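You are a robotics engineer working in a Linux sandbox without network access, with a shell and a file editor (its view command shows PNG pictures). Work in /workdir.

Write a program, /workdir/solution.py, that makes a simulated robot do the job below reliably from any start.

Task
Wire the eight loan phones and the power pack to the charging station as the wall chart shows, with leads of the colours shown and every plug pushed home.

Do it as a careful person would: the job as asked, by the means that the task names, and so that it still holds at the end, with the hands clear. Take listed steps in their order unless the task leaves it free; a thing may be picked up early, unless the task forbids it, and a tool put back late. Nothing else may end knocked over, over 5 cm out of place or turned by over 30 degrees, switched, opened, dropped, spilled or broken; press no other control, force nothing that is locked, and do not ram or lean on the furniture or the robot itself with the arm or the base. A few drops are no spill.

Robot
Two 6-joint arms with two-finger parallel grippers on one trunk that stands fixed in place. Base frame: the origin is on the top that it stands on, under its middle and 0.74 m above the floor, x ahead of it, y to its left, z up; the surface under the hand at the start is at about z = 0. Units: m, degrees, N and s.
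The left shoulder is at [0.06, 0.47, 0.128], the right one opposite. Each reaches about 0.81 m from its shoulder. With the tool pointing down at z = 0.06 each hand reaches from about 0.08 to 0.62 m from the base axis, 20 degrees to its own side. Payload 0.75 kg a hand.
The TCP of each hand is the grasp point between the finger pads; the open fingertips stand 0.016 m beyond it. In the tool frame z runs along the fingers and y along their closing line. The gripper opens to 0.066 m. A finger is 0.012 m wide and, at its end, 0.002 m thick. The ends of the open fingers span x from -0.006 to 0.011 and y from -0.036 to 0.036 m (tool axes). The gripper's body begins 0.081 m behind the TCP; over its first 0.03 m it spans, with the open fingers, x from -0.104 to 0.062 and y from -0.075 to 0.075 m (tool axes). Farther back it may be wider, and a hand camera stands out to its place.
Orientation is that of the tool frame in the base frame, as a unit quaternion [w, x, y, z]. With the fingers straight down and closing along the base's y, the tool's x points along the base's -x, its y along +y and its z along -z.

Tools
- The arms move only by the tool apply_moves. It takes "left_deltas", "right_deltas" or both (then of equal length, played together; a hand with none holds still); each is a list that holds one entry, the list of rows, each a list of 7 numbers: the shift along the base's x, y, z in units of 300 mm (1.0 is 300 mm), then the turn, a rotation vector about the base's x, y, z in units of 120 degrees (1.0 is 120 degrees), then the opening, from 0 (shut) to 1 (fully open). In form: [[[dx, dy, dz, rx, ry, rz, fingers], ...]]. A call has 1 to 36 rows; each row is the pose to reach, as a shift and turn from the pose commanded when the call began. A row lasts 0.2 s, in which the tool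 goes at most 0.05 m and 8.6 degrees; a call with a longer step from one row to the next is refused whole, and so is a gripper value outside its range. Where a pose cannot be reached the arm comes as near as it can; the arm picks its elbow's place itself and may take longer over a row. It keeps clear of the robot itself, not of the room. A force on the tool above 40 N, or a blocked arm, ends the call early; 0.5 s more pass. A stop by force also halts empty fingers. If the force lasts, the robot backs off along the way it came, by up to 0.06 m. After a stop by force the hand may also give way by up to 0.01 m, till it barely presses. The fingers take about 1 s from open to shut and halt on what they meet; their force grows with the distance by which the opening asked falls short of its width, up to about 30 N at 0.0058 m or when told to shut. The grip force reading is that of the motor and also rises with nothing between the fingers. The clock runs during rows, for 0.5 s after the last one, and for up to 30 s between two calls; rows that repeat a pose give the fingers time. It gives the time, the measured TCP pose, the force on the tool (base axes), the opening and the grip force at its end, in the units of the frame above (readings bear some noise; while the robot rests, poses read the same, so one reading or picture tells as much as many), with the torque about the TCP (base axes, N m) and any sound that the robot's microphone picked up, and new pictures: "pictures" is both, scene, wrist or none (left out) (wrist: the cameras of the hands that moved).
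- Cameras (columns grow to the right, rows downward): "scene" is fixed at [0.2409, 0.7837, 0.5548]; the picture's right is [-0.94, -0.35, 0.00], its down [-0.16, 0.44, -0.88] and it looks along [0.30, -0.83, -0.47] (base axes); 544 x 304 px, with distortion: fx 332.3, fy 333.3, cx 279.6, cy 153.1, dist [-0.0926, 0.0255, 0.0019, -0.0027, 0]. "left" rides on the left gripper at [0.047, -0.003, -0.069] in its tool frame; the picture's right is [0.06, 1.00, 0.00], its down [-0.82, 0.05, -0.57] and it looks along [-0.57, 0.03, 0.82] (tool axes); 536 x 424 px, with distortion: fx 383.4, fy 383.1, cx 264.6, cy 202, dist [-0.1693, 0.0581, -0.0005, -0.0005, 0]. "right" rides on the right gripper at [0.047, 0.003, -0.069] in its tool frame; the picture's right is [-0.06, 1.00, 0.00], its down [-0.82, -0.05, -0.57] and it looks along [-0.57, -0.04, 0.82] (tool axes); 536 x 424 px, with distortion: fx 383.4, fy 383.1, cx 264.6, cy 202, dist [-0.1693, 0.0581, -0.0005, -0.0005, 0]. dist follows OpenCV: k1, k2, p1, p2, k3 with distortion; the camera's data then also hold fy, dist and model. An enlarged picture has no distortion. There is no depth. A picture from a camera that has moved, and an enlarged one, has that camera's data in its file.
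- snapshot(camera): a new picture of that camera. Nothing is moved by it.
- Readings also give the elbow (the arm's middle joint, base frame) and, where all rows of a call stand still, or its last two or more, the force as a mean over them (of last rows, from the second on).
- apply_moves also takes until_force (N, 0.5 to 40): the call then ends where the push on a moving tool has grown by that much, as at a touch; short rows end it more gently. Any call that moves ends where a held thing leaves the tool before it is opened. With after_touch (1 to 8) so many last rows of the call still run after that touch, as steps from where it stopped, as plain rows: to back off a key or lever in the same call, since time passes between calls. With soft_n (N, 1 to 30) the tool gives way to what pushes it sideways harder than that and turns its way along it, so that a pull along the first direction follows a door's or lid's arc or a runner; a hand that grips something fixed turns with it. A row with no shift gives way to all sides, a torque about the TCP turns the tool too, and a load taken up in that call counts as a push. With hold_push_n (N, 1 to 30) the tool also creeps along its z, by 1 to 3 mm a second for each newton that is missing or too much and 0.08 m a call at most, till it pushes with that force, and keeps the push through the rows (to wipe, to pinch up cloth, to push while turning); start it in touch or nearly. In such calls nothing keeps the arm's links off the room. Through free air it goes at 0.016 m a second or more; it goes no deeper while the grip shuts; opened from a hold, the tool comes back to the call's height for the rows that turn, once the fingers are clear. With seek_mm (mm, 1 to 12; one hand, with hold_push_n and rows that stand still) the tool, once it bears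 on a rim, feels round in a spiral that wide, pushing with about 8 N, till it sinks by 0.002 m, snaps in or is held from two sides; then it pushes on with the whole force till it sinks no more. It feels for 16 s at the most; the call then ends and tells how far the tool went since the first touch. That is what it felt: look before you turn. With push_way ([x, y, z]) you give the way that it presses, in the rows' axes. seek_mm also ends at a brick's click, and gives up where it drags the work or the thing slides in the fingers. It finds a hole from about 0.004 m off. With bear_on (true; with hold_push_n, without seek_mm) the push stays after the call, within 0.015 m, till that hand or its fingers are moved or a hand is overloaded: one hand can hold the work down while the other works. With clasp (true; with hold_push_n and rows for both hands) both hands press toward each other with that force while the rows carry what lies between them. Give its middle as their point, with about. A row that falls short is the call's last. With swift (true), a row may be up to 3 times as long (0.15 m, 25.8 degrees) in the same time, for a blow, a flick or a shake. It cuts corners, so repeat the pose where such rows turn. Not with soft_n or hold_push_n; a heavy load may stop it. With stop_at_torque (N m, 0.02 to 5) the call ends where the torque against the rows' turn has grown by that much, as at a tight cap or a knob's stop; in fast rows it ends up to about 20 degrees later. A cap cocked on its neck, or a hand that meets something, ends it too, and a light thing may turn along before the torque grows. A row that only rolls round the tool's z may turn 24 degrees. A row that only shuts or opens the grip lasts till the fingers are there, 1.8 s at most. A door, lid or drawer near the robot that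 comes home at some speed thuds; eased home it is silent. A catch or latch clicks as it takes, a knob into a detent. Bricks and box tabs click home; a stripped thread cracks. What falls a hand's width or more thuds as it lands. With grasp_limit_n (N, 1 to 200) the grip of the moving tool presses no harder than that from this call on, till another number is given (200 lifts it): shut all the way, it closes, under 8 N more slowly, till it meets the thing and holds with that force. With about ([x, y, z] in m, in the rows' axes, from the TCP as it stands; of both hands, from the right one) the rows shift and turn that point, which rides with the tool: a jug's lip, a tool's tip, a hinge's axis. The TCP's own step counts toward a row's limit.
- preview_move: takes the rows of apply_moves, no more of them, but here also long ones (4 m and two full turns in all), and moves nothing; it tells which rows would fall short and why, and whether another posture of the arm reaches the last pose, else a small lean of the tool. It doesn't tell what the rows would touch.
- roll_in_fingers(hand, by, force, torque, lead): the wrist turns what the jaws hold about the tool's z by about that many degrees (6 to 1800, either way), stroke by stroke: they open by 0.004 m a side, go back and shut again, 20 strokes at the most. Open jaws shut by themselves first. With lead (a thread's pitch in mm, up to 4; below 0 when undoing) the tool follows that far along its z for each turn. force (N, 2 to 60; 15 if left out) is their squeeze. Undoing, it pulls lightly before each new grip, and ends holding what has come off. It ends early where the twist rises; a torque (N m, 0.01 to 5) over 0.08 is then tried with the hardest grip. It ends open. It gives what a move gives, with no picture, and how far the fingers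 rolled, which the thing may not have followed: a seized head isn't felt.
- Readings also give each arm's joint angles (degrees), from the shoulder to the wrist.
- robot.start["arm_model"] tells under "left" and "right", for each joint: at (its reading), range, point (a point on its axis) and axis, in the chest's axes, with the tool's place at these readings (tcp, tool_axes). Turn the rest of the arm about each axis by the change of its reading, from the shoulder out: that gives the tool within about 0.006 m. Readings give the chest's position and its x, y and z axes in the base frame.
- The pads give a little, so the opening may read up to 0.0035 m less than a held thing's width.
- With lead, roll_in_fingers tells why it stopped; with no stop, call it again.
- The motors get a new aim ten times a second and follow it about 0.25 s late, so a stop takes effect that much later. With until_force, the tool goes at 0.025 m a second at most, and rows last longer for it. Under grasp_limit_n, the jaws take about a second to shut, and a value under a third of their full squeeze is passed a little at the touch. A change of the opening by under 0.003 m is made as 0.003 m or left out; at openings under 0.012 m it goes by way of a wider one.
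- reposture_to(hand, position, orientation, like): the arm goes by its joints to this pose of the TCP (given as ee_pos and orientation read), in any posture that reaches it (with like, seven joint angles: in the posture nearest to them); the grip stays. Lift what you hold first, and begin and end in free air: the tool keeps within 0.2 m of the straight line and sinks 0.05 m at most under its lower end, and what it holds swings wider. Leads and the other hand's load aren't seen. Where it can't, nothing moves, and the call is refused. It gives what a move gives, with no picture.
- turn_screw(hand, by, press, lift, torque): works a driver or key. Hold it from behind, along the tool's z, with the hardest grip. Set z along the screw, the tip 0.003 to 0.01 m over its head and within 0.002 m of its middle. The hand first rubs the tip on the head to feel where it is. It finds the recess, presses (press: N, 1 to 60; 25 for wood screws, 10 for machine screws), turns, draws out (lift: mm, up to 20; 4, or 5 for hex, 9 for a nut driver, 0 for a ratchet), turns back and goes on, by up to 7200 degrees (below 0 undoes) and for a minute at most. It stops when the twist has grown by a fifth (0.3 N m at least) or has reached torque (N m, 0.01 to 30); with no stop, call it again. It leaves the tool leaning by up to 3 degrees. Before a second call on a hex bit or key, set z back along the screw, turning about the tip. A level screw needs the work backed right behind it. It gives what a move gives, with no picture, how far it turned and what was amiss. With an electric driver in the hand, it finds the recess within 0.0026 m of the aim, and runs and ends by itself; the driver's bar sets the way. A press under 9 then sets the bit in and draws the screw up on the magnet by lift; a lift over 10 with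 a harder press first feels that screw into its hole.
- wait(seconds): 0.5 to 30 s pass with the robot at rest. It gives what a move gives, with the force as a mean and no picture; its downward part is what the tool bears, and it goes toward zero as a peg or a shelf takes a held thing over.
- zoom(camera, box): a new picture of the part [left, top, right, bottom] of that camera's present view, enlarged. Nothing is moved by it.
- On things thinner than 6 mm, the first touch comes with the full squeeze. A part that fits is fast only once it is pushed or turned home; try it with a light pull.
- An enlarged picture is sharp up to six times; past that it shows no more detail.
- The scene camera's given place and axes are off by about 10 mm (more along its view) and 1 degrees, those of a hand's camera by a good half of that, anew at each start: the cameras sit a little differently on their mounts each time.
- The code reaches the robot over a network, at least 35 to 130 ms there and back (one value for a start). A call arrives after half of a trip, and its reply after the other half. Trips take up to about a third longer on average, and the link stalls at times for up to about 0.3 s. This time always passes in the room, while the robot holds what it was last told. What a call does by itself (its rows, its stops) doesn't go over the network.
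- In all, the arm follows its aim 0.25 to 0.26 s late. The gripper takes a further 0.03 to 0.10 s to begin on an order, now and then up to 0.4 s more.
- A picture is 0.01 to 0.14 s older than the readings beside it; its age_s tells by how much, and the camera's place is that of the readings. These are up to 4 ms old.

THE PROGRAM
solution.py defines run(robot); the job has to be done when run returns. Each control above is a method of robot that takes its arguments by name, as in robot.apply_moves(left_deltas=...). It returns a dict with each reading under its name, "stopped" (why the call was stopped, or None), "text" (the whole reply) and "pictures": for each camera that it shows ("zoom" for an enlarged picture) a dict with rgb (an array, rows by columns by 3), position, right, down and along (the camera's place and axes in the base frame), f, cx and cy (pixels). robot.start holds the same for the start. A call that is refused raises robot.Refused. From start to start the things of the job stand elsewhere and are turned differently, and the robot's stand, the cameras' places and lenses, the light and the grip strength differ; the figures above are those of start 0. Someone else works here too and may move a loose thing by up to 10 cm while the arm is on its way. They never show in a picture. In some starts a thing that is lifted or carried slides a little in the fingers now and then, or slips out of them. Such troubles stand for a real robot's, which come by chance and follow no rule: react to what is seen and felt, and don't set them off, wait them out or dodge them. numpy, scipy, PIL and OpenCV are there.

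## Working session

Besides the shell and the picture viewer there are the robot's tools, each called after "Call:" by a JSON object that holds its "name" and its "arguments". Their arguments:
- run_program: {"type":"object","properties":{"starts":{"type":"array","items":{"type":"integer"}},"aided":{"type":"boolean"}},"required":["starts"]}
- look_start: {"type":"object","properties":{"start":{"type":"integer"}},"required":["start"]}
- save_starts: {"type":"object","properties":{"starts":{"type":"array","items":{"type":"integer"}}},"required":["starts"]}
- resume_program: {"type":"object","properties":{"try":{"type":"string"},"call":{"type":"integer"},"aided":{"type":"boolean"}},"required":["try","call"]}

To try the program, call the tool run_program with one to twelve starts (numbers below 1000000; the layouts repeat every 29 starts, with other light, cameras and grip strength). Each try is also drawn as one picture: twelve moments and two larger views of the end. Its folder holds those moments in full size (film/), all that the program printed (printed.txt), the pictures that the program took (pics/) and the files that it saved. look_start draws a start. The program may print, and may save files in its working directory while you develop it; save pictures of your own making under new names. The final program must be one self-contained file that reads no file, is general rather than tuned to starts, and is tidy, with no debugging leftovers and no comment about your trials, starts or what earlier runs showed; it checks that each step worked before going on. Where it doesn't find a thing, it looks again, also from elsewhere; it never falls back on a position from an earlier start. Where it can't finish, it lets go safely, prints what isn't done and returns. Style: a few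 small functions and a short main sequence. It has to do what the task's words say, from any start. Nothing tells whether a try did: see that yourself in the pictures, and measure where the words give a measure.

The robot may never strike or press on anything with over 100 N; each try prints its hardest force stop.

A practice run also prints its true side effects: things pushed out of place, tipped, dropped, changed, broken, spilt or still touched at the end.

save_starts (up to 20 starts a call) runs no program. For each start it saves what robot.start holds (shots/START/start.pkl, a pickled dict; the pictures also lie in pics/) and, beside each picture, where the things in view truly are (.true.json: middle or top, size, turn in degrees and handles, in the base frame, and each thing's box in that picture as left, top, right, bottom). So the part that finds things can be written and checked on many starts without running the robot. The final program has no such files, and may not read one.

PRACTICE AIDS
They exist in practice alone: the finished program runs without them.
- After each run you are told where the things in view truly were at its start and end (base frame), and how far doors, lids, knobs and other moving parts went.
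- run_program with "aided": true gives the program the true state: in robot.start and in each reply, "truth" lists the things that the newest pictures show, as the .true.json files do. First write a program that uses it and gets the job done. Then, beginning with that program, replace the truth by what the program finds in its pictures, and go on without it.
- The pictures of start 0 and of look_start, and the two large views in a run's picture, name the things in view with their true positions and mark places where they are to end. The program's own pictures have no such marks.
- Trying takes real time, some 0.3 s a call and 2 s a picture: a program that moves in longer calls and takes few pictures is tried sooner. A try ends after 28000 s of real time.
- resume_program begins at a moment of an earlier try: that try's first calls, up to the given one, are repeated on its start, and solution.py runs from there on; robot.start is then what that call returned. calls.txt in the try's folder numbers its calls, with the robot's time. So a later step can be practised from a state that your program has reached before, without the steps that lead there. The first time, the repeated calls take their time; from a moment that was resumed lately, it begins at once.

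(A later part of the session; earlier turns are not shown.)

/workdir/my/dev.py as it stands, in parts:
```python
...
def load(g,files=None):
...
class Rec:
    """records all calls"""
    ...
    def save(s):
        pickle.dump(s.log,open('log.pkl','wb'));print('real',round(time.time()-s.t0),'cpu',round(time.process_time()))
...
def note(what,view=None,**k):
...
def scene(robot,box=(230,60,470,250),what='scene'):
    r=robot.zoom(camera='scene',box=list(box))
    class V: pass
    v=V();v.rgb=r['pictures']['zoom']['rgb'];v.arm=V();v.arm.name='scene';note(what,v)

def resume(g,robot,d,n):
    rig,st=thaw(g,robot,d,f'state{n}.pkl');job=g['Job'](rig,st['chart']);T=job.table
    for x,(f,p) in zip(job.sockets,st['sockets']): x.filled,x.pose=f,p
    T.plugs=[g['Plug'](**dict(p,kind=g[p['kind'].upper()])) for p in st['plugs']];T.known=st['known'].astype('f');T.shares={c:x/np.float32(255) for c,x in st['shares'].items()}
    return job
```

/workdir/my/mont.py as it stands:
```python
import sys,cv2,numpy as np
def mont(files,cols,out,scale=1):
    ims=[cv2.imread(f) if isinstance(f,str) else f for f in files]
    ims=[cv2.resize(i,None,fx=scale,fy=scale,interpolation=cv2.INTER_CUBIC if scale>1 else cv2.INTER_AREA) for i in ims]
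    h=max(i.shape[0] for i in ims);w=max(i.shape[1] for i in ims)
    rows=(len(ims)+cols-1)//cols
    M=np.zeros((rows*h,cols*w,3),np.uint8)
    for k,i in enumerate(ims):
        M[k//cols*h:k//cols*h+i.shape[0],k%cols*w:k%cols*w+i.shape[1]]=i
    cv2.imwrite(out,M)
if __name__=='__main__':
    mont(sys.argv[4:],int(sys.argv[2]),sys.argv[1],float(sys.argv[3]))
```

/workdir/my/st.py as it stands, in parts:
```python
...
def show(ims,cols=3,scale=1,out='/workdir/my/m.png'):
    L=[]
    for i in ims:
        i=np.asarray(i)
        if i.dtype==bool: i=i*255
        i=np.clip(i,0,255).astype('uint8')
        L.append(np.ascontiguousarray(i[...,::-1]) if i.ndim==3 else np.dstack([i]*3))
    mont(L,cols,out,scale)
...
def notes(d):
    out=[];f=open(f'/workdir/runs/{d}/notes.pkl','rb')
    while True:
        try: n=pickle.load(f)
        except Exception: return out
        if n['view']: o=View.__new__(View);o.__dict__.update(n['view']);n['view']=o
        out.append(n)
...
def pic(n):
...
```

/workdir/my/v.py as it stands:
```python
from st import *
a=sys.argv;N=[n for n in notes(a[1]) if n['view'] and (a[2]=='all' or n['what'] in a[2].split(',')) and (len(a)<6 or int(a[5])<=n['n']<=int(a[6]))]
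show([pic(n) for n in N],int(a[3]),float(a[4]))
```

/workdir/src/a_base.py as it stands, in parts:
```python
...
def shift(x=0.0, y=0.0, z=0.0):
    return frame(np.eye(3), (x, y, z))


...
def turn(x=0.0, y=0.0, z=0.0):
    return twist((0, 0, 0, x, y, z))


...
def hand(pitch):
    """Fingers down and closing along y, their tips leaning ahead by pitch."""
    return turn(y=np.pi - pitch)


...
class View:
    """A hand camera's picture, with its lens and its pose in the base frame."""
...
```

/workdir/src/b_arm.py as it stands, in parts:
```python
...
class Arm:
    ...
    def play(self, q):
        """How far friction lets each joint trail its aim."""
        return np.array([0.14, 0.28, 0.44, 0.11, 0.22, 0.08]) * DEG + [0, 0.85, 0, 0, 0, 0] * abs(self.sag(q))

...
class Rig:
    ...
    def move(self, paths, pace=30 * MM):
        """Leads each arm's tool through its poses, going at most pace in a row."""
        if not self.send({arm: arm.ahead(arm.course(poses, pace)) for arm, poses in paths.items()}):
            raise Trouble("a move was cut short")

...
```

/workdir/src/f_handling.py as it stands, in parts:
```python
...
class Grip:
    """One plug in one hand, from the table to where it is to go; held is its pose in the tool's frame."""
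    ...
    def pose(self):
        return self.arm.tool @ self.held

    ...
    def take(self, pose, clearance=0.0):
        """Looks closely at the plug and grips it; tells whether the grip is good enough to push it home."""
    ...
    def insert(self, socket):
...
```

View /workdir/my/m.png

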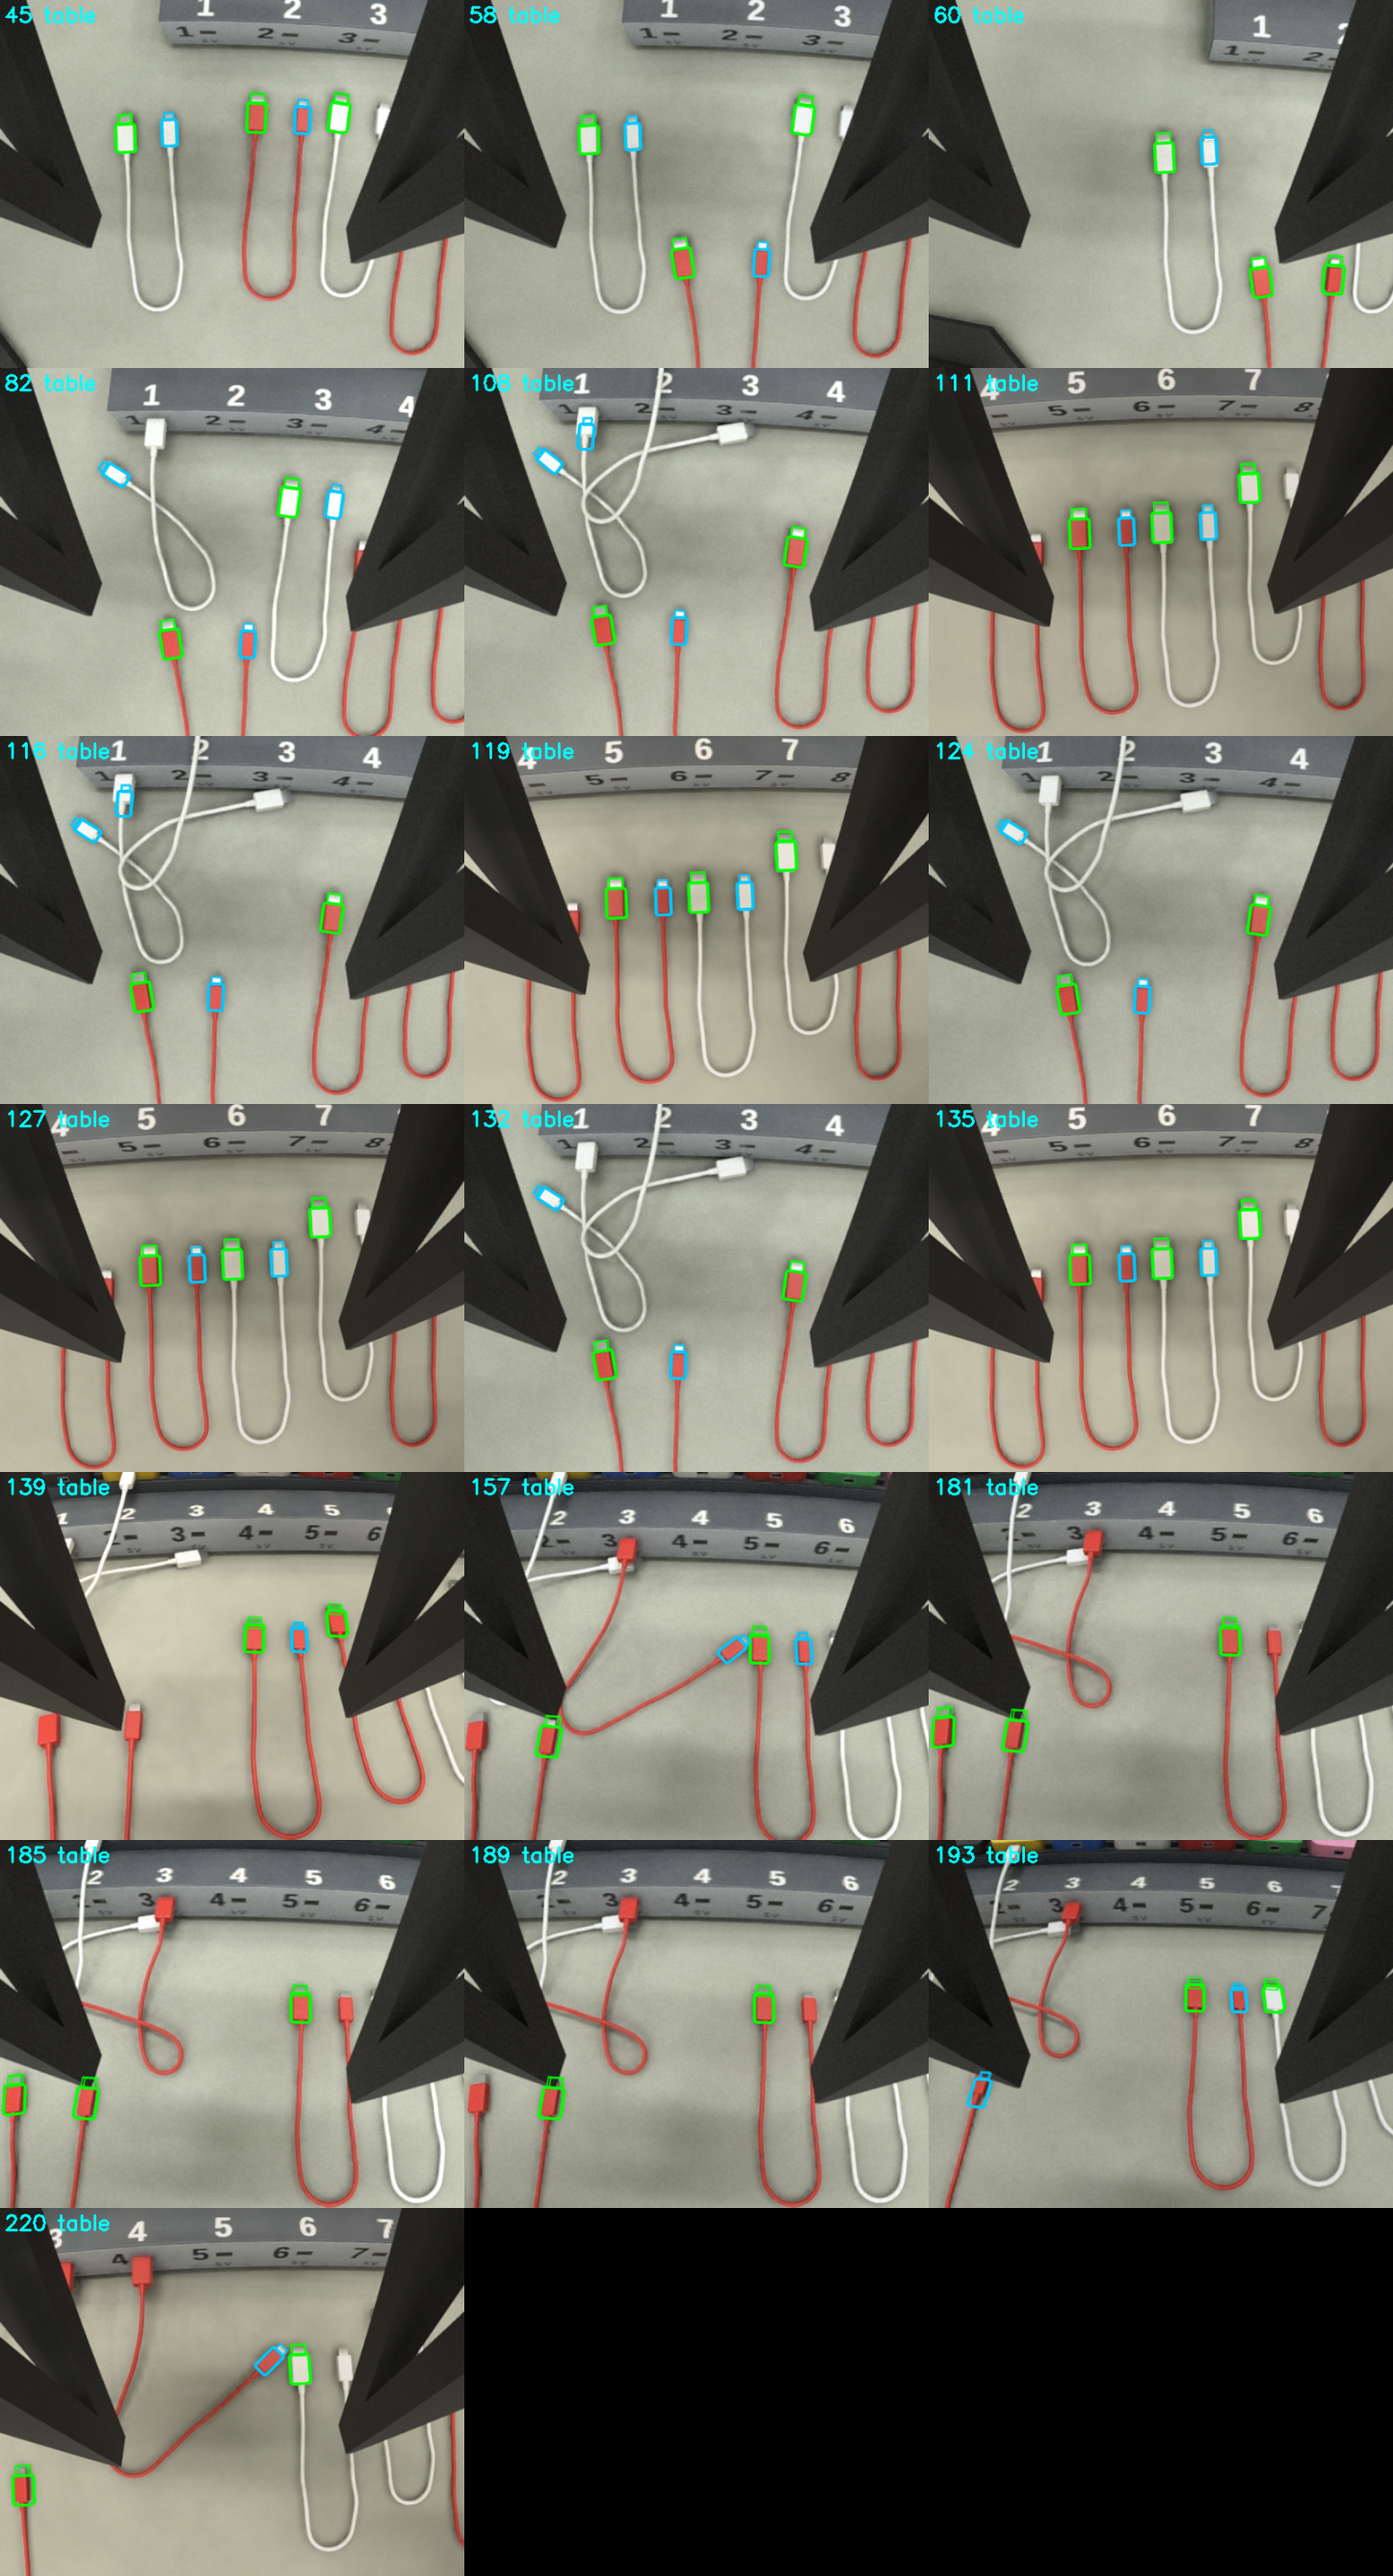

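```bash
cd /workdir; grep "reply" runs/024_start21/out.txt | grep stopped | head -1; grep -v "^[0-9]* [0-9]*s \(table\|fit\|sight\|push\|down\|   reply\)" runs/024_start21/out.txt | cut -c1-150 | tail -52; ls runs/024_start21 runs/024_start21/film; cat > my/t2.py <<'E'
from st import *
log=pickle.load(open('/workdir/runs/024_start21/log.pkl','rb'))
for i in (51,52,53,66,67,68,146,147): print(i,log[i][0],log[i][2].get('left_ee_pos'),len(log[i][1].get('left_deltas',[[]])[0]),np.max(np.array(log[i][1]['left_deltas'][0])[:,2])*300 if 'left_deltas' in log[i][1] else '')
E
cd my; python t2.py
```

```text
76 92s    reply text=heard: snap | stopped in row 2 (left hand): the force on the tool passed its limit at 40 N (the readings are from after the stop); the commanded pose is now the measured one
231 314s peck aside=[-0.23  0.8 ] at=[ 3.24 -0.7  -0.32] force=[-25.  -20.4  -1.5]
232 315s SEATED name=the phone in bay 5
235 319s checkpoint call=235
239 325s lies at=[-84.98 -61.58   4.31   0.03   1.05  -0.44] pitch=22.0 arm=right
241 329s grasp width=14.9 inhand=[-0.3   0.   -1.96  0.    1.76  0.  ]
241 329s PARK colour=white kind=wide at=[-180.    -45.      4.4     0.      0.     28.65]
254 352s lies at=[ -99.95 -207.09    3.7    -0.02    0.47   -1.47] pitch=22.0 arm=right
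256 356s grasp width=14.9 inhand=[-0.83  0.   -2.51  0.    1.07  0.  ]
262 369s peck aside=[-0.23  0.8 ] at=[ 2.83 -0.7  -0.08] force=[-15.7 -11.9   0.6]
264 371s SEATED name=port 5
270 378s landed off=[-76.25 -53.96   3.62   0.     0.   -60.  ] crowding=27.920000076293945
272 383s lies at=[-146.82 -125.24    4.97    2.32    7.35  -61.89] pitch=27.0 arm=right
274 386s grasp width=11.4 inhand=[-1.76  0.   -0.83  0.    8.05  0.  ]
278 394s peck aside=[-0.23  0.8 ] at=[ 3.19 -0.96 -0.31] force=[-14.3  -8.    3.1]
279 395s SEATED name=the phone in bay 4
282 399s checkpoint call=282
286 405s lies at=[ -51.54 -138.3     4.27    0.03    0.98   -3.02] pitch=22.0 arm=right
288 409s grasp width=14.9 inhand=[-0.12  0.   -1.5   0.    1.26  0.  ]
288 409s PARK colour=white kind=wide at=[-180.   -135.      4.4     0.      0.     28.65]
300 431s TROUBLE text=out of both arms' reach
308 442s TROUBLE text=out of both arms' reach
316 453s TROUBLE text=out of both arms' reach
324 464s TROUBLE text=out of both arms' reach
326 466s checkpoint call=326
331 474s lies at=[-179.37 -137.23    4.43   -1.22    6.52   20.73] pitch=22.0 arm=right
333 478s grasp width=14.9 inhand=[-0.35  0.   -1.78  0.    6.93  0.  ]
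339 491s peck aside=[-0.23  0.8 ] at=[ 3.44 -1.05  0.59] force=[-16.5  -9.1  -2.4]
341 493s SEATED name=port 7
347 500s landed off=[-88.8  -79.44   3.62   0.     0.   -84.  ] crowding=18.260000228881836
349 505s lies at=[-157.46 -286.87    4.2     0.74    1.2   -82.3 ] pitch=22.0 arm=right
351 509s grasp width=11.4 inhand=[-1.5   0.   -1.21  0.    1.96  0.  ]
355 517s peck aside=[-0.23  0.8 ] at=[ 2.66 -0.94  1.13] force=[-19.8  -8.1  -0.8]
356 518s SEATED name=the phone in bay 8
359 521s checkpoint call=359
363 527s lies at=[ -88.99 -298.62    4.88    0.15   -0.79    1.22] pitch=22.0 arm=right
365 531s grasp width=9.4 inhand=[ 0.79  0.   -2.04  0.   -0.82  0.  ]
365 531s PARK colour=black kind=barrel at=[-180.   -315.      5.05    0.      0.    -28.65]
378 553s lies at=[-179.42  -46.95    4.39   -0.9     5.22   20.64] pitch=22.0 arm=right
380 556s grasp width=14.9 inhand=[ 0.87  0.   -1.64  0.    5.57  0.  ]
386 571s peck aside=[-0.23  0.8 ] at=[ 2.02 -1.37  2.17] force=[-23.2 -10.3   3.6]
390 575s peck aside=[0.32 0.  ] at=[ 3.6  -0.93  0.88] force=[-22.8  -6.   -2.5]
392 577s SEATED name=port 8
398 584s landed off=[65.5  76.    3.62  0.    0.    0.  ] crowding=195.35000610351562
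400 588s TROUBLE text=the white narrow plug is not where it should be
404 594s TROUBLE text=the lead's other end was not found
408 597s TROUBLE text=the lead's other end was not found
412 600s TROUBLE text=the lead's other end was not found
414 602s checkpoint call=414
418 606s TROUBLE text=the white wide plug is not where it should be
424 615s TROUBLE text=the white wide plug is not where it should be
430 625s TROUBLE text=the white wide plug is not where it should be
436 634s TROUBLE text=the white wide plug is not where it should be
runs/024_start21:
calls.txt
film
film.png
joints.pkl
log.pkl
notes.pkl
out.txt
pics
printed.txt
solution.py
state106.pkl
state137.pkl
state191.pkl
state235.pkl
state282.pkl
state326.pkl
state359.pkl
state414.pkl
state42.pkl

runs/024_start21/film:
00_0s.png
01_24s.png
02_60s.png
03_85s.png
04_109s.png
05_158s.png
06_199s.png
07_277s.png
08_347s.png
09_429s.png
10_596s.png
11_650s.png
51 apply_moves [0.2259, 0.1696, 0.077] 32 236.18460933751464
52 apply_moves [0.2253, 0.17, 0.0217] 5 -9.18881717111958
53 apply_moves [0.2253, 0.1705, 0.022] 2 8.623324348626339
66 apply_moves [0.3331, 0.1773, 0.0792] 24 233.6988133524763
67 apply_moves [0.3665, 0.2047, 0.0461] 5 -7.292639152437886
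68 apply_moves [0.3793, 0.2062, 0.0467] 3 5.2135391695678495
146 apply_moves [0.3468, 0.0391, 0.0804] 29 237.12415505144787
147 apply_moves [0.3807, 0.0669, 0.0461] 5 -6.745518915201643
```

```bash
cd /workdir; cat > solution.py <<'E'
import sys;sys.path.insert(0,'/workdir/my')
from dev import *;load(globals())
def run(robot):
    robot=Rec(robot)
    try:
        job=resume(globals(),robot,'024_start21',42);rig=job.rig
        plug=max((p for p in job.table.plugs if p.kind is WIDE),key=lambda p:p.pose[1,3])
        g=Grip(rig,plug,plug.pose);g.take(plug.pose)
        P=g.pose;box=(200,50,420,270)
        for z in (.24,.27,.30,.33):
            g.go([shift(z=z-P[2,3])@P]);scene(robot,box);note('up',None,at=gap(np.eye(4),g.pose)/U)
        for dy in (.05,):
            P=shift(0,dy)@P
            g.go([shift(z=.33-P[2,3])@P]);scene(robot,box)
            for z in (.28,.25,.22,.18,.14,.1,.05):
                g.go([shift(z=z-P[2,3])@P]);scene(robot,box)
    except Exception: traceback.print_exc(file=sys.stdout,limit=-3)
    robot.save()
E
```

```text
(no output)
```

Call:
{"name": "resume_program", "arguments": {"try": "024_start21", "call": 42}}

```text
start 21: the program ran to its end; ended at 61 s after 29 calls; force stops 0; side effects: cs white lead a is still touched; picture: runs/025_start21/film.png
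truly, at the start (base frame, m): white lead middle [0.25, 0.247, 0.002]; wide plug middle [0.338, 0.282, 0.004], turned -81.0 degrees; narrow plug middle [0.344, 0.242, 0.004], turned -81.0 degrees; red lead middle [0.275, 0.145, 0.002]; wide plug middle [0.368, 0.168, 0.004], turned -88.0 degrees; narrow plug middle [0.369, 0.128, 0.004], turned -88.0 degrees; white lead middle [0.283, 0.075, 0.002]; wide plug middle [0.376, 0.096, 0.004], turned -90.0 degrees; narrow plug middle [0.376, 0.056, 0.004], turned -90.0 degrees; red lead middle [0.236, 0.004, 0.002]; wide plug middle [0.329, 0.025, 0.004], turned -90.0 degrees; narrow plug middle [0.328, -0.015, 0.004], turned -90.0 degrees; red lead middle [0.256, -0.077, 0.002]; wide plug middle [0.348, -0.052, 0.004], turned -87.0 degrees; narrow plug middle [0.35, -0.092, 0.004], turned -87.0 degrees; white lead middle [0.262, -0.149, 0.002]
truly, at the end (base frame, m): white lead middle [0.237, 0.319, 0.018]; wide plug middle [0.334, 0.334, 0.052], turned -81.0 degrees; narrow plug middle [0.299, 0.238, 0.007], turned -131.0 degrees; red lead middle [0.275, 0.145, 0.002]; wide plug middle [0.368, 0.168, 0.004], turned -88.0 degrees; narrow plug middle [0.369, 0.128, 0.004], turned -88.0 degrees; white lead middle [0.283, 0.075, 0.002]; wide plug middle [0.376, 0.096, 0.004], turned -90.0 degrees; narrow plug middle [0.376, 0.056, 0.004], turned -90.0 degrees; red lead middle [0.236, 0.004, 0.002]; wide plug middle [0.329, 0.025, 0.004], turned -90.0 degrees; narrow plug middle [0.328, -0.015, 0.004], turned -90.0 degrees; red lead middle [0.256, -0.077, 0.002]; wide plug middle [0.348, -0.052, 0.004], turned -87.0 degrees; white lead middle [0.262, -0.149, 0.002]; narrow plug middle [0.355, -0.163, 0.004], turned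 -87.0 degrees
real 56 cpu 1
```

```bash
cd /workdir/my; ls ../runs | tail -1; grep " up " ../runs/025*/out.txt; python v.py $(ls ../runs | tail -1) scene 6 0.55
```

```text
025_start21
49 49s up at=[-76.21 346.76 238.81  -0.43   1.03   5.54]
51 50s up at=[-76.17 346.52 271.3   -0.43   1.01   5.21]
53 51s up at=[-76.12 346.67 302.13  -0.39   0.97   5.37]
55 52s up at=[-75.8  346.83 331.37  -0.42   1.04   5.17]
```

View /workdir/my/m.png

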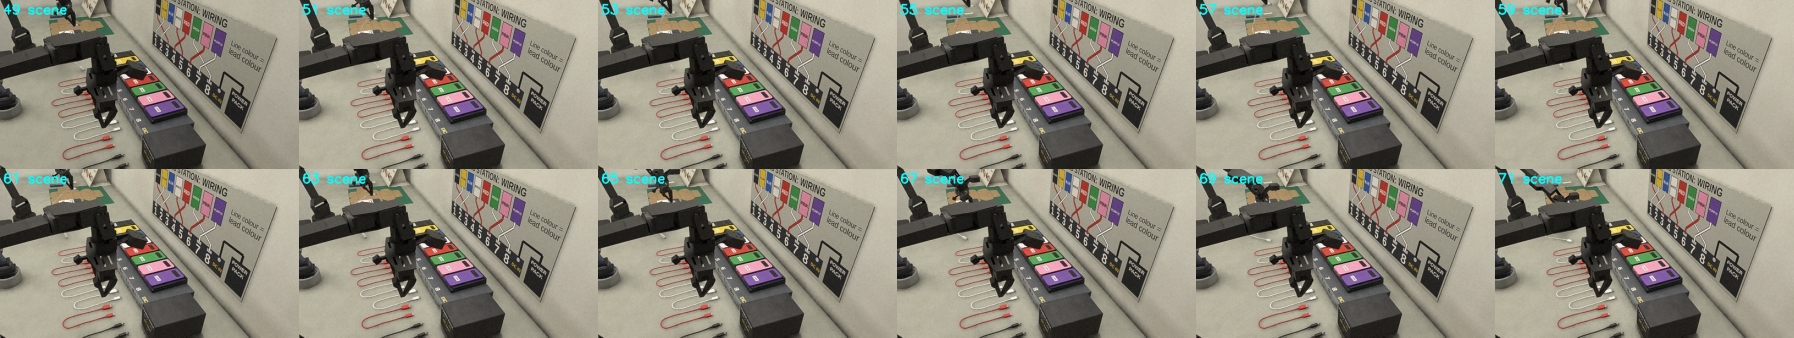

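```bash
cd /workdir; cat > solution.py <<'E'
import sys;sys.path.insert(0,'/workdir/my')
from dev import *;load(globals())
def run(robot):
    robot=Rec(robot)
    try:
        job=resume(globals(),robot,'024_start21',42);rig=job.rig
        plug=max((p for p in job.table.plugs if p.kind is WIDE),key=lambda p:p.pose[1,3])
        g=Grip(rig,plug,plug.pose);g.take(plug.pose)
        rig.move({rig.right:[shift(-.12,.0,.22)@turn(z=75*DEG)@hand(38*DEG)]})
        P=g.pose
        def see():
            r=robot.snapshot(camera='right');v=View(rig.right,r['pictures']['right'])
            note('side',v,at=g.pose[:3,3]/MM,text=str([(t['name'] if 'name' in t else t) for t in r['truth']][:0])+str([{k:t[k] for k in t if k in('middle','turned','turn')} for t in r['truth'] if 'plug' in str(t)][:2]))
        for z in (.21,.24,.27,.30,.33):
            g.go([shift(z=z-P[2,3])@P]);see()
        for dy in (.05,):
            P=shift(0,dy)@P
            for z in (.33,.28,.24,.2,.15,.1,.05):
                g.go([shift(z=z-P[2,3])@P]);see()
    except Exception: traceback.print_exc(file=sys.stdout,limit=-3)
    robot.save()
E
```

```text
(no output)
```

Call:
{"name": "resume_program", "arguments": {"try": "024_start21", "call": 42, "aided": true}}

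```text
start 21: the program ran to its end; ended at 64 s after 30 calls; force stops 0; side effects: cs white lead a is still touched; picture: runs/026_start21/film.png
truly, at the start (base frame, m): white lead middle [0.25, 0.247, 0.002]; wide plug middle [0.338, 0.282, 0.004], turned -81.0 degrees; narrow plug middle [0.344, 0.242, 0.004], turned -81.0 degrees; red lead middle [0.275, 0.145, 0.002]; wide plug middle [0.368, 0.168, 0.004], turned -88.0 degrees; narrow plug middle [0.369, 0.128, 0.004], turned -88.0 degrees; white lead middle [0.283, 0.075, 0.002]; wide plug middle [0.376, 0.096, 0.004], turned -90.0 degrees; narrow plug middle [0.376, 0.056, 0.004], turned -90.0 degrees; red lead middle [0.236, 0.004, 0.002]; wide plug middle [0.329, 0.025, 0.004], turned -90.0 degrees; narrow plug middle [0.328, -0.015, 0.004], turned -90.0 degrees; red lead middle [0.256, -0.077, 0.002]; wide plug middle [0.348, -0.052, 0.004], turned -87.0 degrees; narrow plug middle [0.35, -0.092, 0.004], turned -87.0 degrees; white lead middle [0.262, -0.149, 0.002]
truly, at the end (base frame, m): white lead middle [0.236, 0.324, 0.018]; wide plug middle [0.335, 0.334, 0.053], turned -81.0 degrees; narrow plug middle [0.294, 0.241, 0.007], turned -133.0 degrees; red lead middle [0.275, 0.145, 0.002]; wide plug middle [0.368, 0.168, 0.004], turned -88.0 degrees; narrow plug middle [0.369, 0.128, 0.004], turned -88.0 degrees; white lead middle [0.283, 0.075, 0.002]; wide plug middle [0.376, 0.096, 0.004], turned -90.0 degrees; narrow plug middle [0.376, 0.056, 0.004], turned -90.0 degrees; red lead middle [0.236, 0.004, 0.002]; wide plug middle [0.329, 0.025, 0.004], turned -90.0 degrees; narrow plug middle [0.328, -0.015, 0.004], turned -90.0 degrees; red lead middle [0.256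, -0.077, 0.002]; wide plug middle [0.348, -0.052, 0.004], turned -87.0 degrees; narrow plug middle [0.35, -0.092, 0.004], turned -87.0 degrees; white lead middle [0.262, -0.149, 0.002]
real 60 cpu 1
```

```bash
cd /workdir/my; R=$(ls ../runs | tail -1); grep " side " ../runs/$R/out.txt; python v.py $R side 4 0.8
```

```text
50 52s side at=[-75.41 346.32 210.44] text=[][{}, {}]
52 53s side at=[-75.83 346.1  239.34] text=[][{}, {}]
54 54s side at=[-75.98 347.16 271.06] text=[][{}, {}]
56 55s side at=[-75.28 346.98 300.39] text=[][{}, {}]
58 56s side at=[-76.11 346.8  330.09] text=[][{}, {}]
60 57s side at=[-75.95 394.85 332.07] text=[][{}, {}]
62 58s side at=[-74.71 396.64 283.01] text=[][{}, {}]
64 59s side at=[-76.09 396.71 243.26] text=[][{}, {}]
66 60s side at=[-75.11 396.78 203.74] text=[][{}, {}]
68 61s side at=[-76.29 396.8  153.29] text=[][{}, {}]
70 62s side at=[-76.28 396.96 103.52] text=[][{}, {}]
72 63s side at=[-76.1  397.62  54.4 ] text=[][{}, {}]
```

View /workdir/my/m.png

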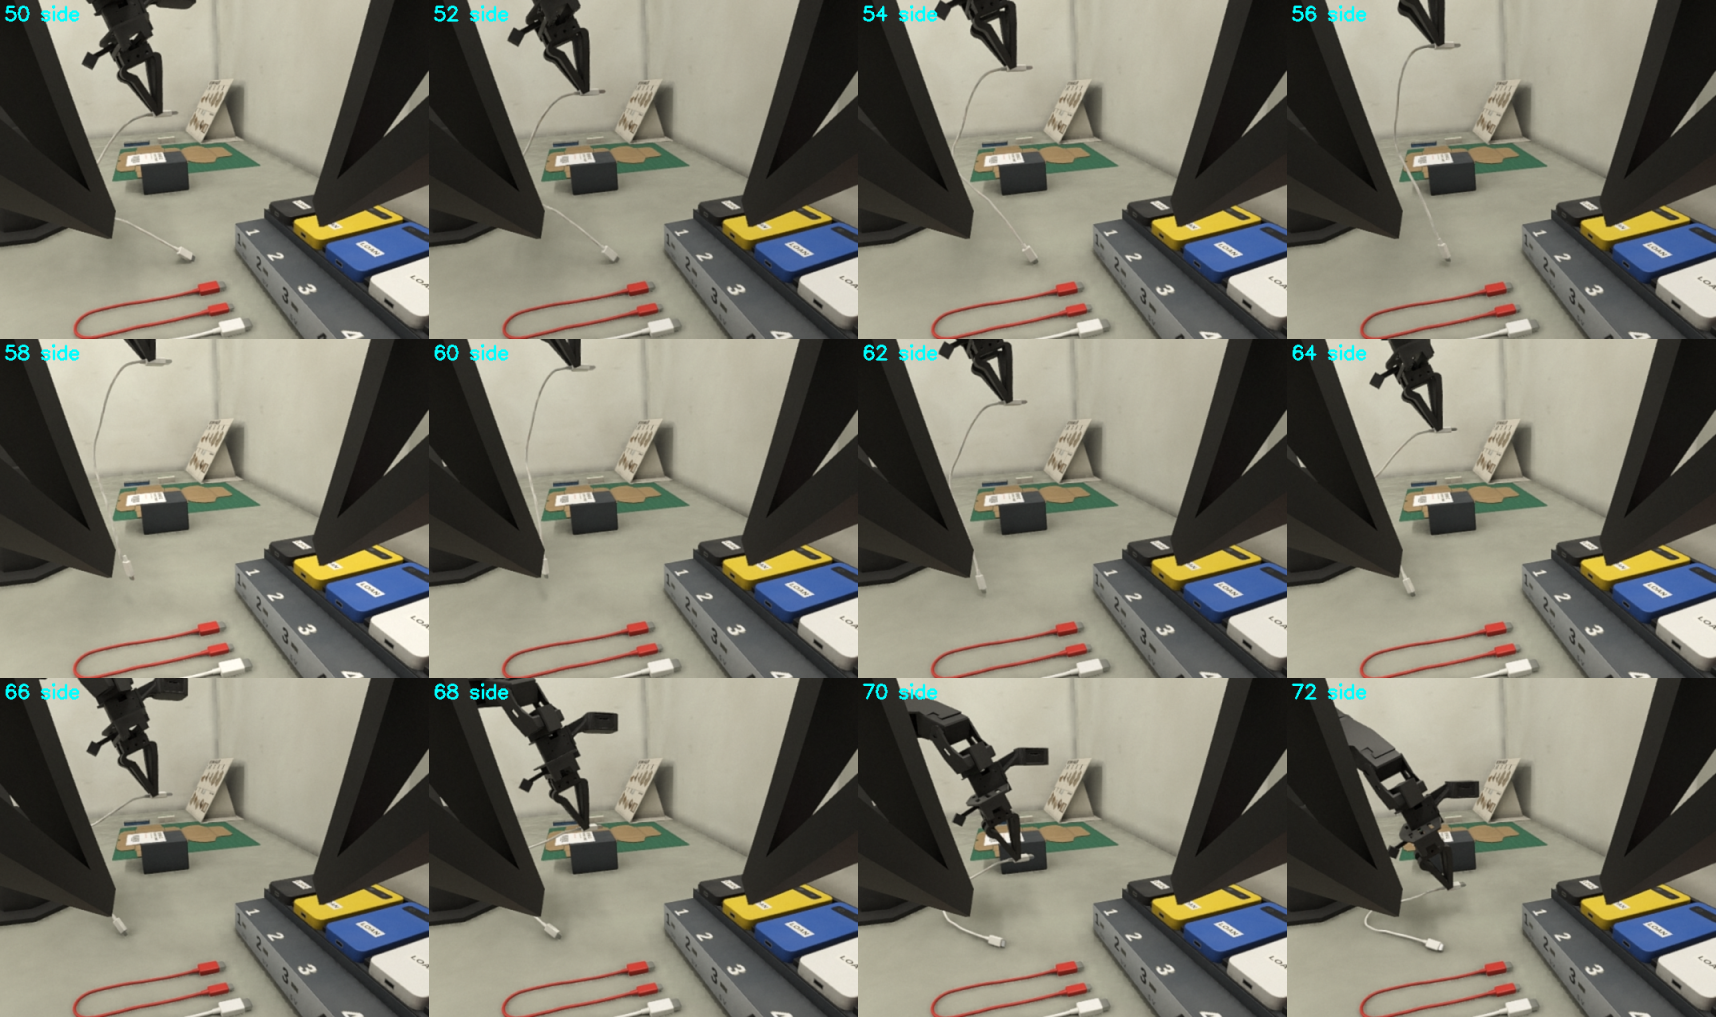

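```bash
cd /workdir/my; cat > t2.py <<'E'
from st import *
def joints(d):
    out=[];f=open(f'/workdir/runs/{d}/joints.pkl','rb')
    while True:
        try: out.append(pickle.load(f))
        except Exception: return out
d=sys.argv[1];log=pickle.load(open(f'/workdir/runs/{d}/log.pkl','rb'))
for name in('left','right'):
    arm=Arm(name,log[0][2]);seg=[];seg2=[]
    def flush():
        if seg: print(name,len(seg),'miss mean',np.mean(seg,0),'sd',np.std(seg,0)[:3],' | strain-based',np.mean(seg2,0)[:3],np.std(seg2,0)[:3])
        seg.clear();seg2.clear()
    for j in joints(d):
        if j['arm']!=name: continue
        if not j['ok']:
            flush();J=j['J'];print('  STOP',j['n'],'strain',(J@j['strain']/U)[:3],'sag',(J@j['sag']/U)[:3]);continue
        if j['who'][-1]!='move' or len(j['aims'])<3: continue
        A=np.r_[[j['q0']],j['aims']];dq=A[-1]-A[-2]
        if norm(dq)<1e-6: continue
        exp=A[-1]-arm.play(A[-1])*np.clip(dq/(.03*DEG),-1,1)
        seg.append(j['J']@(j['q']-exp)/U);seg2.append(j['J']@(j['q']+j['strain']-A[-1])/U)
    flush()
E
python t2.py 024_start21; python t2.py 024_start4
```

```text
left 27 miss mean [-0.53  0.71  0.97 -0.05 -0.05  0.05] sd [0.79 1.09 0.98]  | strain-based [-0.64  0.87  1.23] [1.08 1.13 1.42]
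  STOP 76 strain [-1.5   2.59 -5.58] sag [-2.38  2.11 -7.9 ]
left 23 miss mean [ 1.92 -1.75  2.59 -0.16 -0.54 -0.22] sd [0.7  0.91 1.43]  | strain-based [ 1.86 -1.55  2.73] [1.08 1.25 1.21]
  STOP 169 strain [0.43 0.52 0.  ] sag [-2.17  1.56 -9.39]
left 21 miss mean [ 0.76 -0.18 -3.1   0.38 -0.02 -0.07] sd [0.71 1.44 1.35]  | strain-based [ 0.66 -0.03 -3.16] [1.19 1.76 1.8 ]
right 27 miss mean [-0.14  0.15 -1.42 -0.23  0.07  0.19] sd [0.91 1.11 2.32]  | strain-based [-0.23 -0.15 -1.5 ] [1.12 1.6  2.41]
  STOP 228 strain [-0.56 -0.13 -2.44] sag [ -1.96  -1.89 -14.43]
right 80 miss mean [ 0.53 -0.62  1.06 -0.11 -0.25  0.12] sd [0.75 0.85 1.68]  | strain-based [ 0.41 -0.87  1.28] [0.79 1.16 1.36]
left 30 miss mean [-1.1   0.59 -0.02  0.04 -0.01 -0.11] sd [0.94 1.09 2.2 ]  | strain-based [-1.16  0.9   0.76] [1.16 1.19 1.72]
  STOP 94 strain [-0.29 -0.19 -2.17] sag [ -2.2    1.63 -12.16]
left 28 miss mean [ 0.43  0.73 -0.65  0.38 -0.12 -0.19] sd [0.75 1.01 1.82]  | strain-based [ 0.32  1.05 -0.65] [1.28 1.65 2.51]
right 32 miss mean [-0.04  0.06 -0.95 -0.06  0.07 -0.04] sd [0.84 1.12 2.11]  | strain-based [-0.17 -0.31 -1.37] [1.05 1.63 1.89]
```

```bash
cd /workdir/my; cat > t3.py <<'E'
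from st import *
N=[n for n in notes('024_start21') if n['what']=='fit' and n['n'] in(89,164,227,354,400,418,363)]+[n for n in notes('024_start21') if n['what']=='table' and n['n'] in(398,270,347,376,416)]
show([pic(n) for n in N],4,.7)
E
python t3.py
```

```text
(no output)
```

View /workdir/my/m.png

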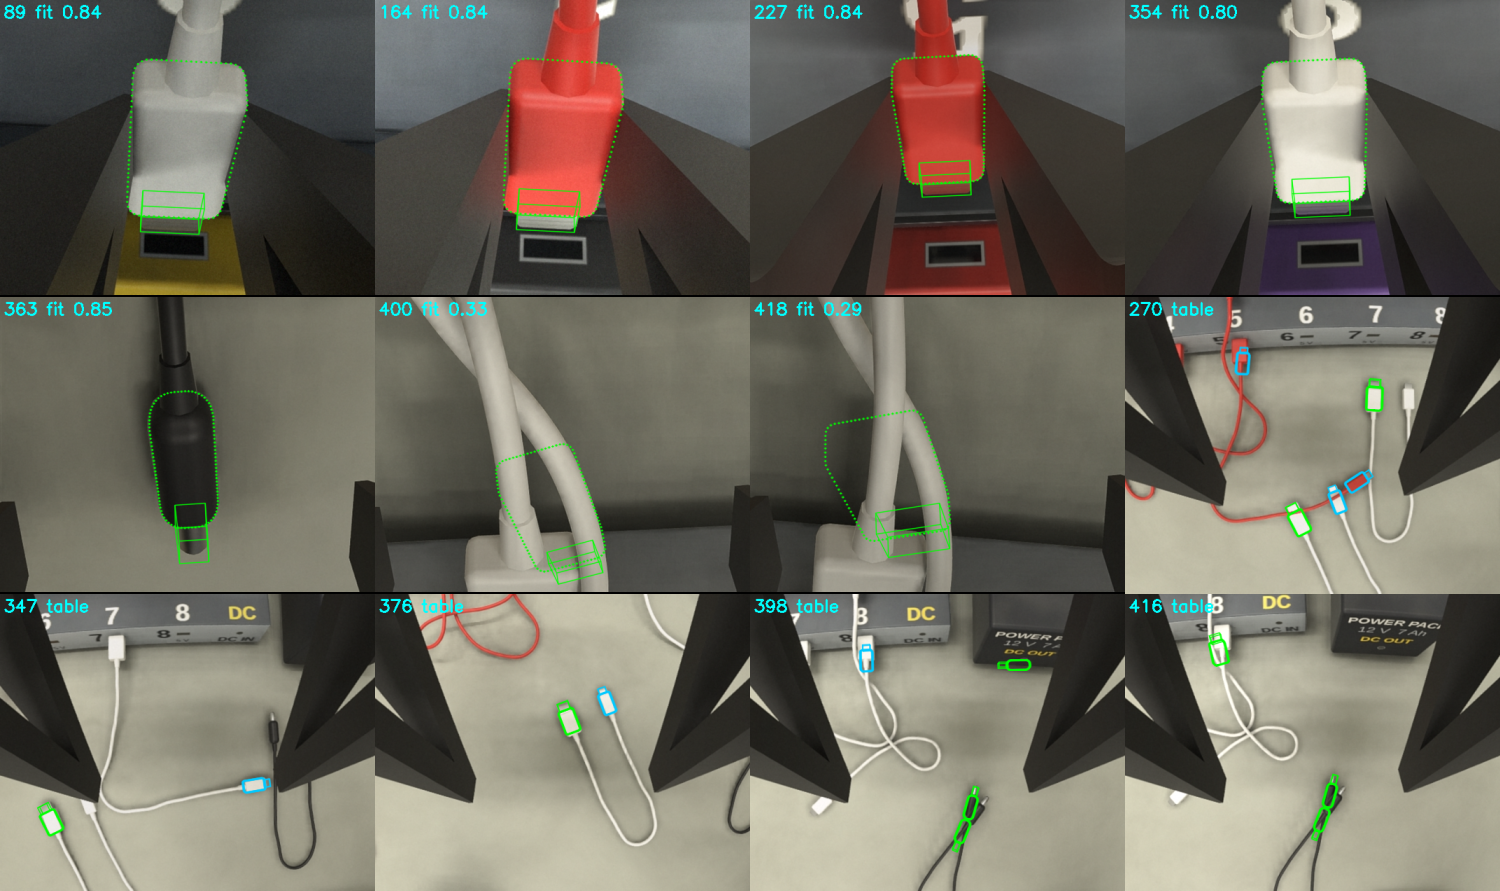

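```bash
cd /workdir; grep -v "^[0-9]* [0-9]*s \(table\|fit\|sight\|push\|down\|   reply\)" runs/024_start4/out.txt | cut -c1-130 | tail -42; cd my; python v.py 024_start4 table,fit 5 0.55 150 230
```

```text
62 71s grasp width=14.8 inhand=[ 0.98  0.   -0.53  0.    1.07  0.  ]
68 84s peck aside=[0. 0.] at=[1.33 1.18 2.22] force=[-24.2  12.6   0. ]
72 89s peck aside=[-0.47 -0.8 ] at=[ 2.26 -0.35  1.21] force=[-21.7  10.7   0.9]
76 94s peck aside=[-0.33 -2.29] at=[ 4.7   0.54 -0.29] force=[-15.7  10.    0.5]
78 96s SEATED name=port 1
84 102s landed off=[-14.75 -81.61   3.62   0.     0.    12.  ] crowding=6.320000171661377
86 106s lies at=[-88.32 120.36   3.68  -0.29   1.32  13.91] pitch=22.0 arm=left
88 110s grasp width=11.3 inhand=[ 1.54  0.   -0.39  0.    1.39  0.  ]
92 116s peck aside=[-0.33 -1.29] at=[ 2.86  1.05 -0.73] force=[-22.5  12.   -2.1]
94 118s SEATED name=the phone in bay 2
97 122s checkpoint call=97
101 126s TROUBLE text=a white lead has been moved
108 134s TROUBLE text=out of both arms' reach
116 145s TROUBLE text=out of both arms' reach
124 156s TROUBLE text=out of both arms' reach
126 158s checkpoint call=126
131 166s lies at=[-101.4    77.48    4.03   -0.08    0.69    7.87] pitch=22.0 arm=left
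133 170s grasp width=14.8 inhand=[-1.12  0.   -1.21  0.    1.17  0.  ]
139 183s peck aside=[-0.33 -1.29] at=[-0.03  0.9  -3.07] force=[-25.6  15.9   3.3]
142 186s peck aside=[-0.69 -0.49] at=[ 2.54 -0.22 -1.57] force=[-16.4  13.5   0.1]
144 188s SEATED name=port 3
150 195s landed off=[-28.3  -40.55   3.62   0.     0.   -48.  ] crowding=32.65999984741211
152 198s lies at=[-96.82  24.74   3.19   0.52   0.86 -48.  ] pitch=22.0 arm=left
154 202s grasp width=11.3 inhand=[ 1.97  0.   -1.2   0.    0.88  0.  ]
157 207s TROUBLE text=the phone in bay 1 does not show
164 217s landed off=[-94.04 135.75   3.62   0.     0.    30.  ] crowding=7.800000190734863
166 220s lies at=[-164.38  202.82    5.49    2.9   -12.83   27.1 ] pitch=22.0 arm=left
168 224s grasp width=11.3 inhand=[ -1.12   0.     1.47   0.   -12.57   0.  ]
172 231s TROUBLE text=the plug had to be laid down again
176 235s landed off=[1.5  2.   3.62 0.   0.   0.  ] crowding=0.38999998569488525
176 235s TROUBLE text=refused: row 7 steps farther than a row can; nothing moved
180 239s landed off=[1.5  2.   3.62 0.   0.   0.  ] crowding=0.41999998688697815
180 239s TROUBLE text=refused: row 7 steps farther than a row can; nothing moved
182 241s checkpoint call=182
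187 249s lies at=[-41.55 -26.85   3.3    0.77  13.58  -1.18] pitch=22.0 arm=right
189 253s grasp width=11.4 inhand=[ 0.43  0.   -1.76  0.   13.79  0.  ]
189 253s PARK colour=red kind=wide at=[-180.      0.      4.4     0.      0.     28.65]
199 274s TROUBLE text=refused: row 16 steps farther than a row can; nothing moved
204 282s TROUBLE text=refused: row 16 steps farther than a row can; nothing moved
211 294s lies at=[-158.06  -26.93    3.87   -0.25    0.37    4.93] pitch=22.0 arm=left
213 298s grasp width=14.8 inhand=[-1.33  0.   -1.34  0.    0.85  0.  ]
214 299s TROUBLE text=refused: row 28 steps farther than a row can; nothing moved
```

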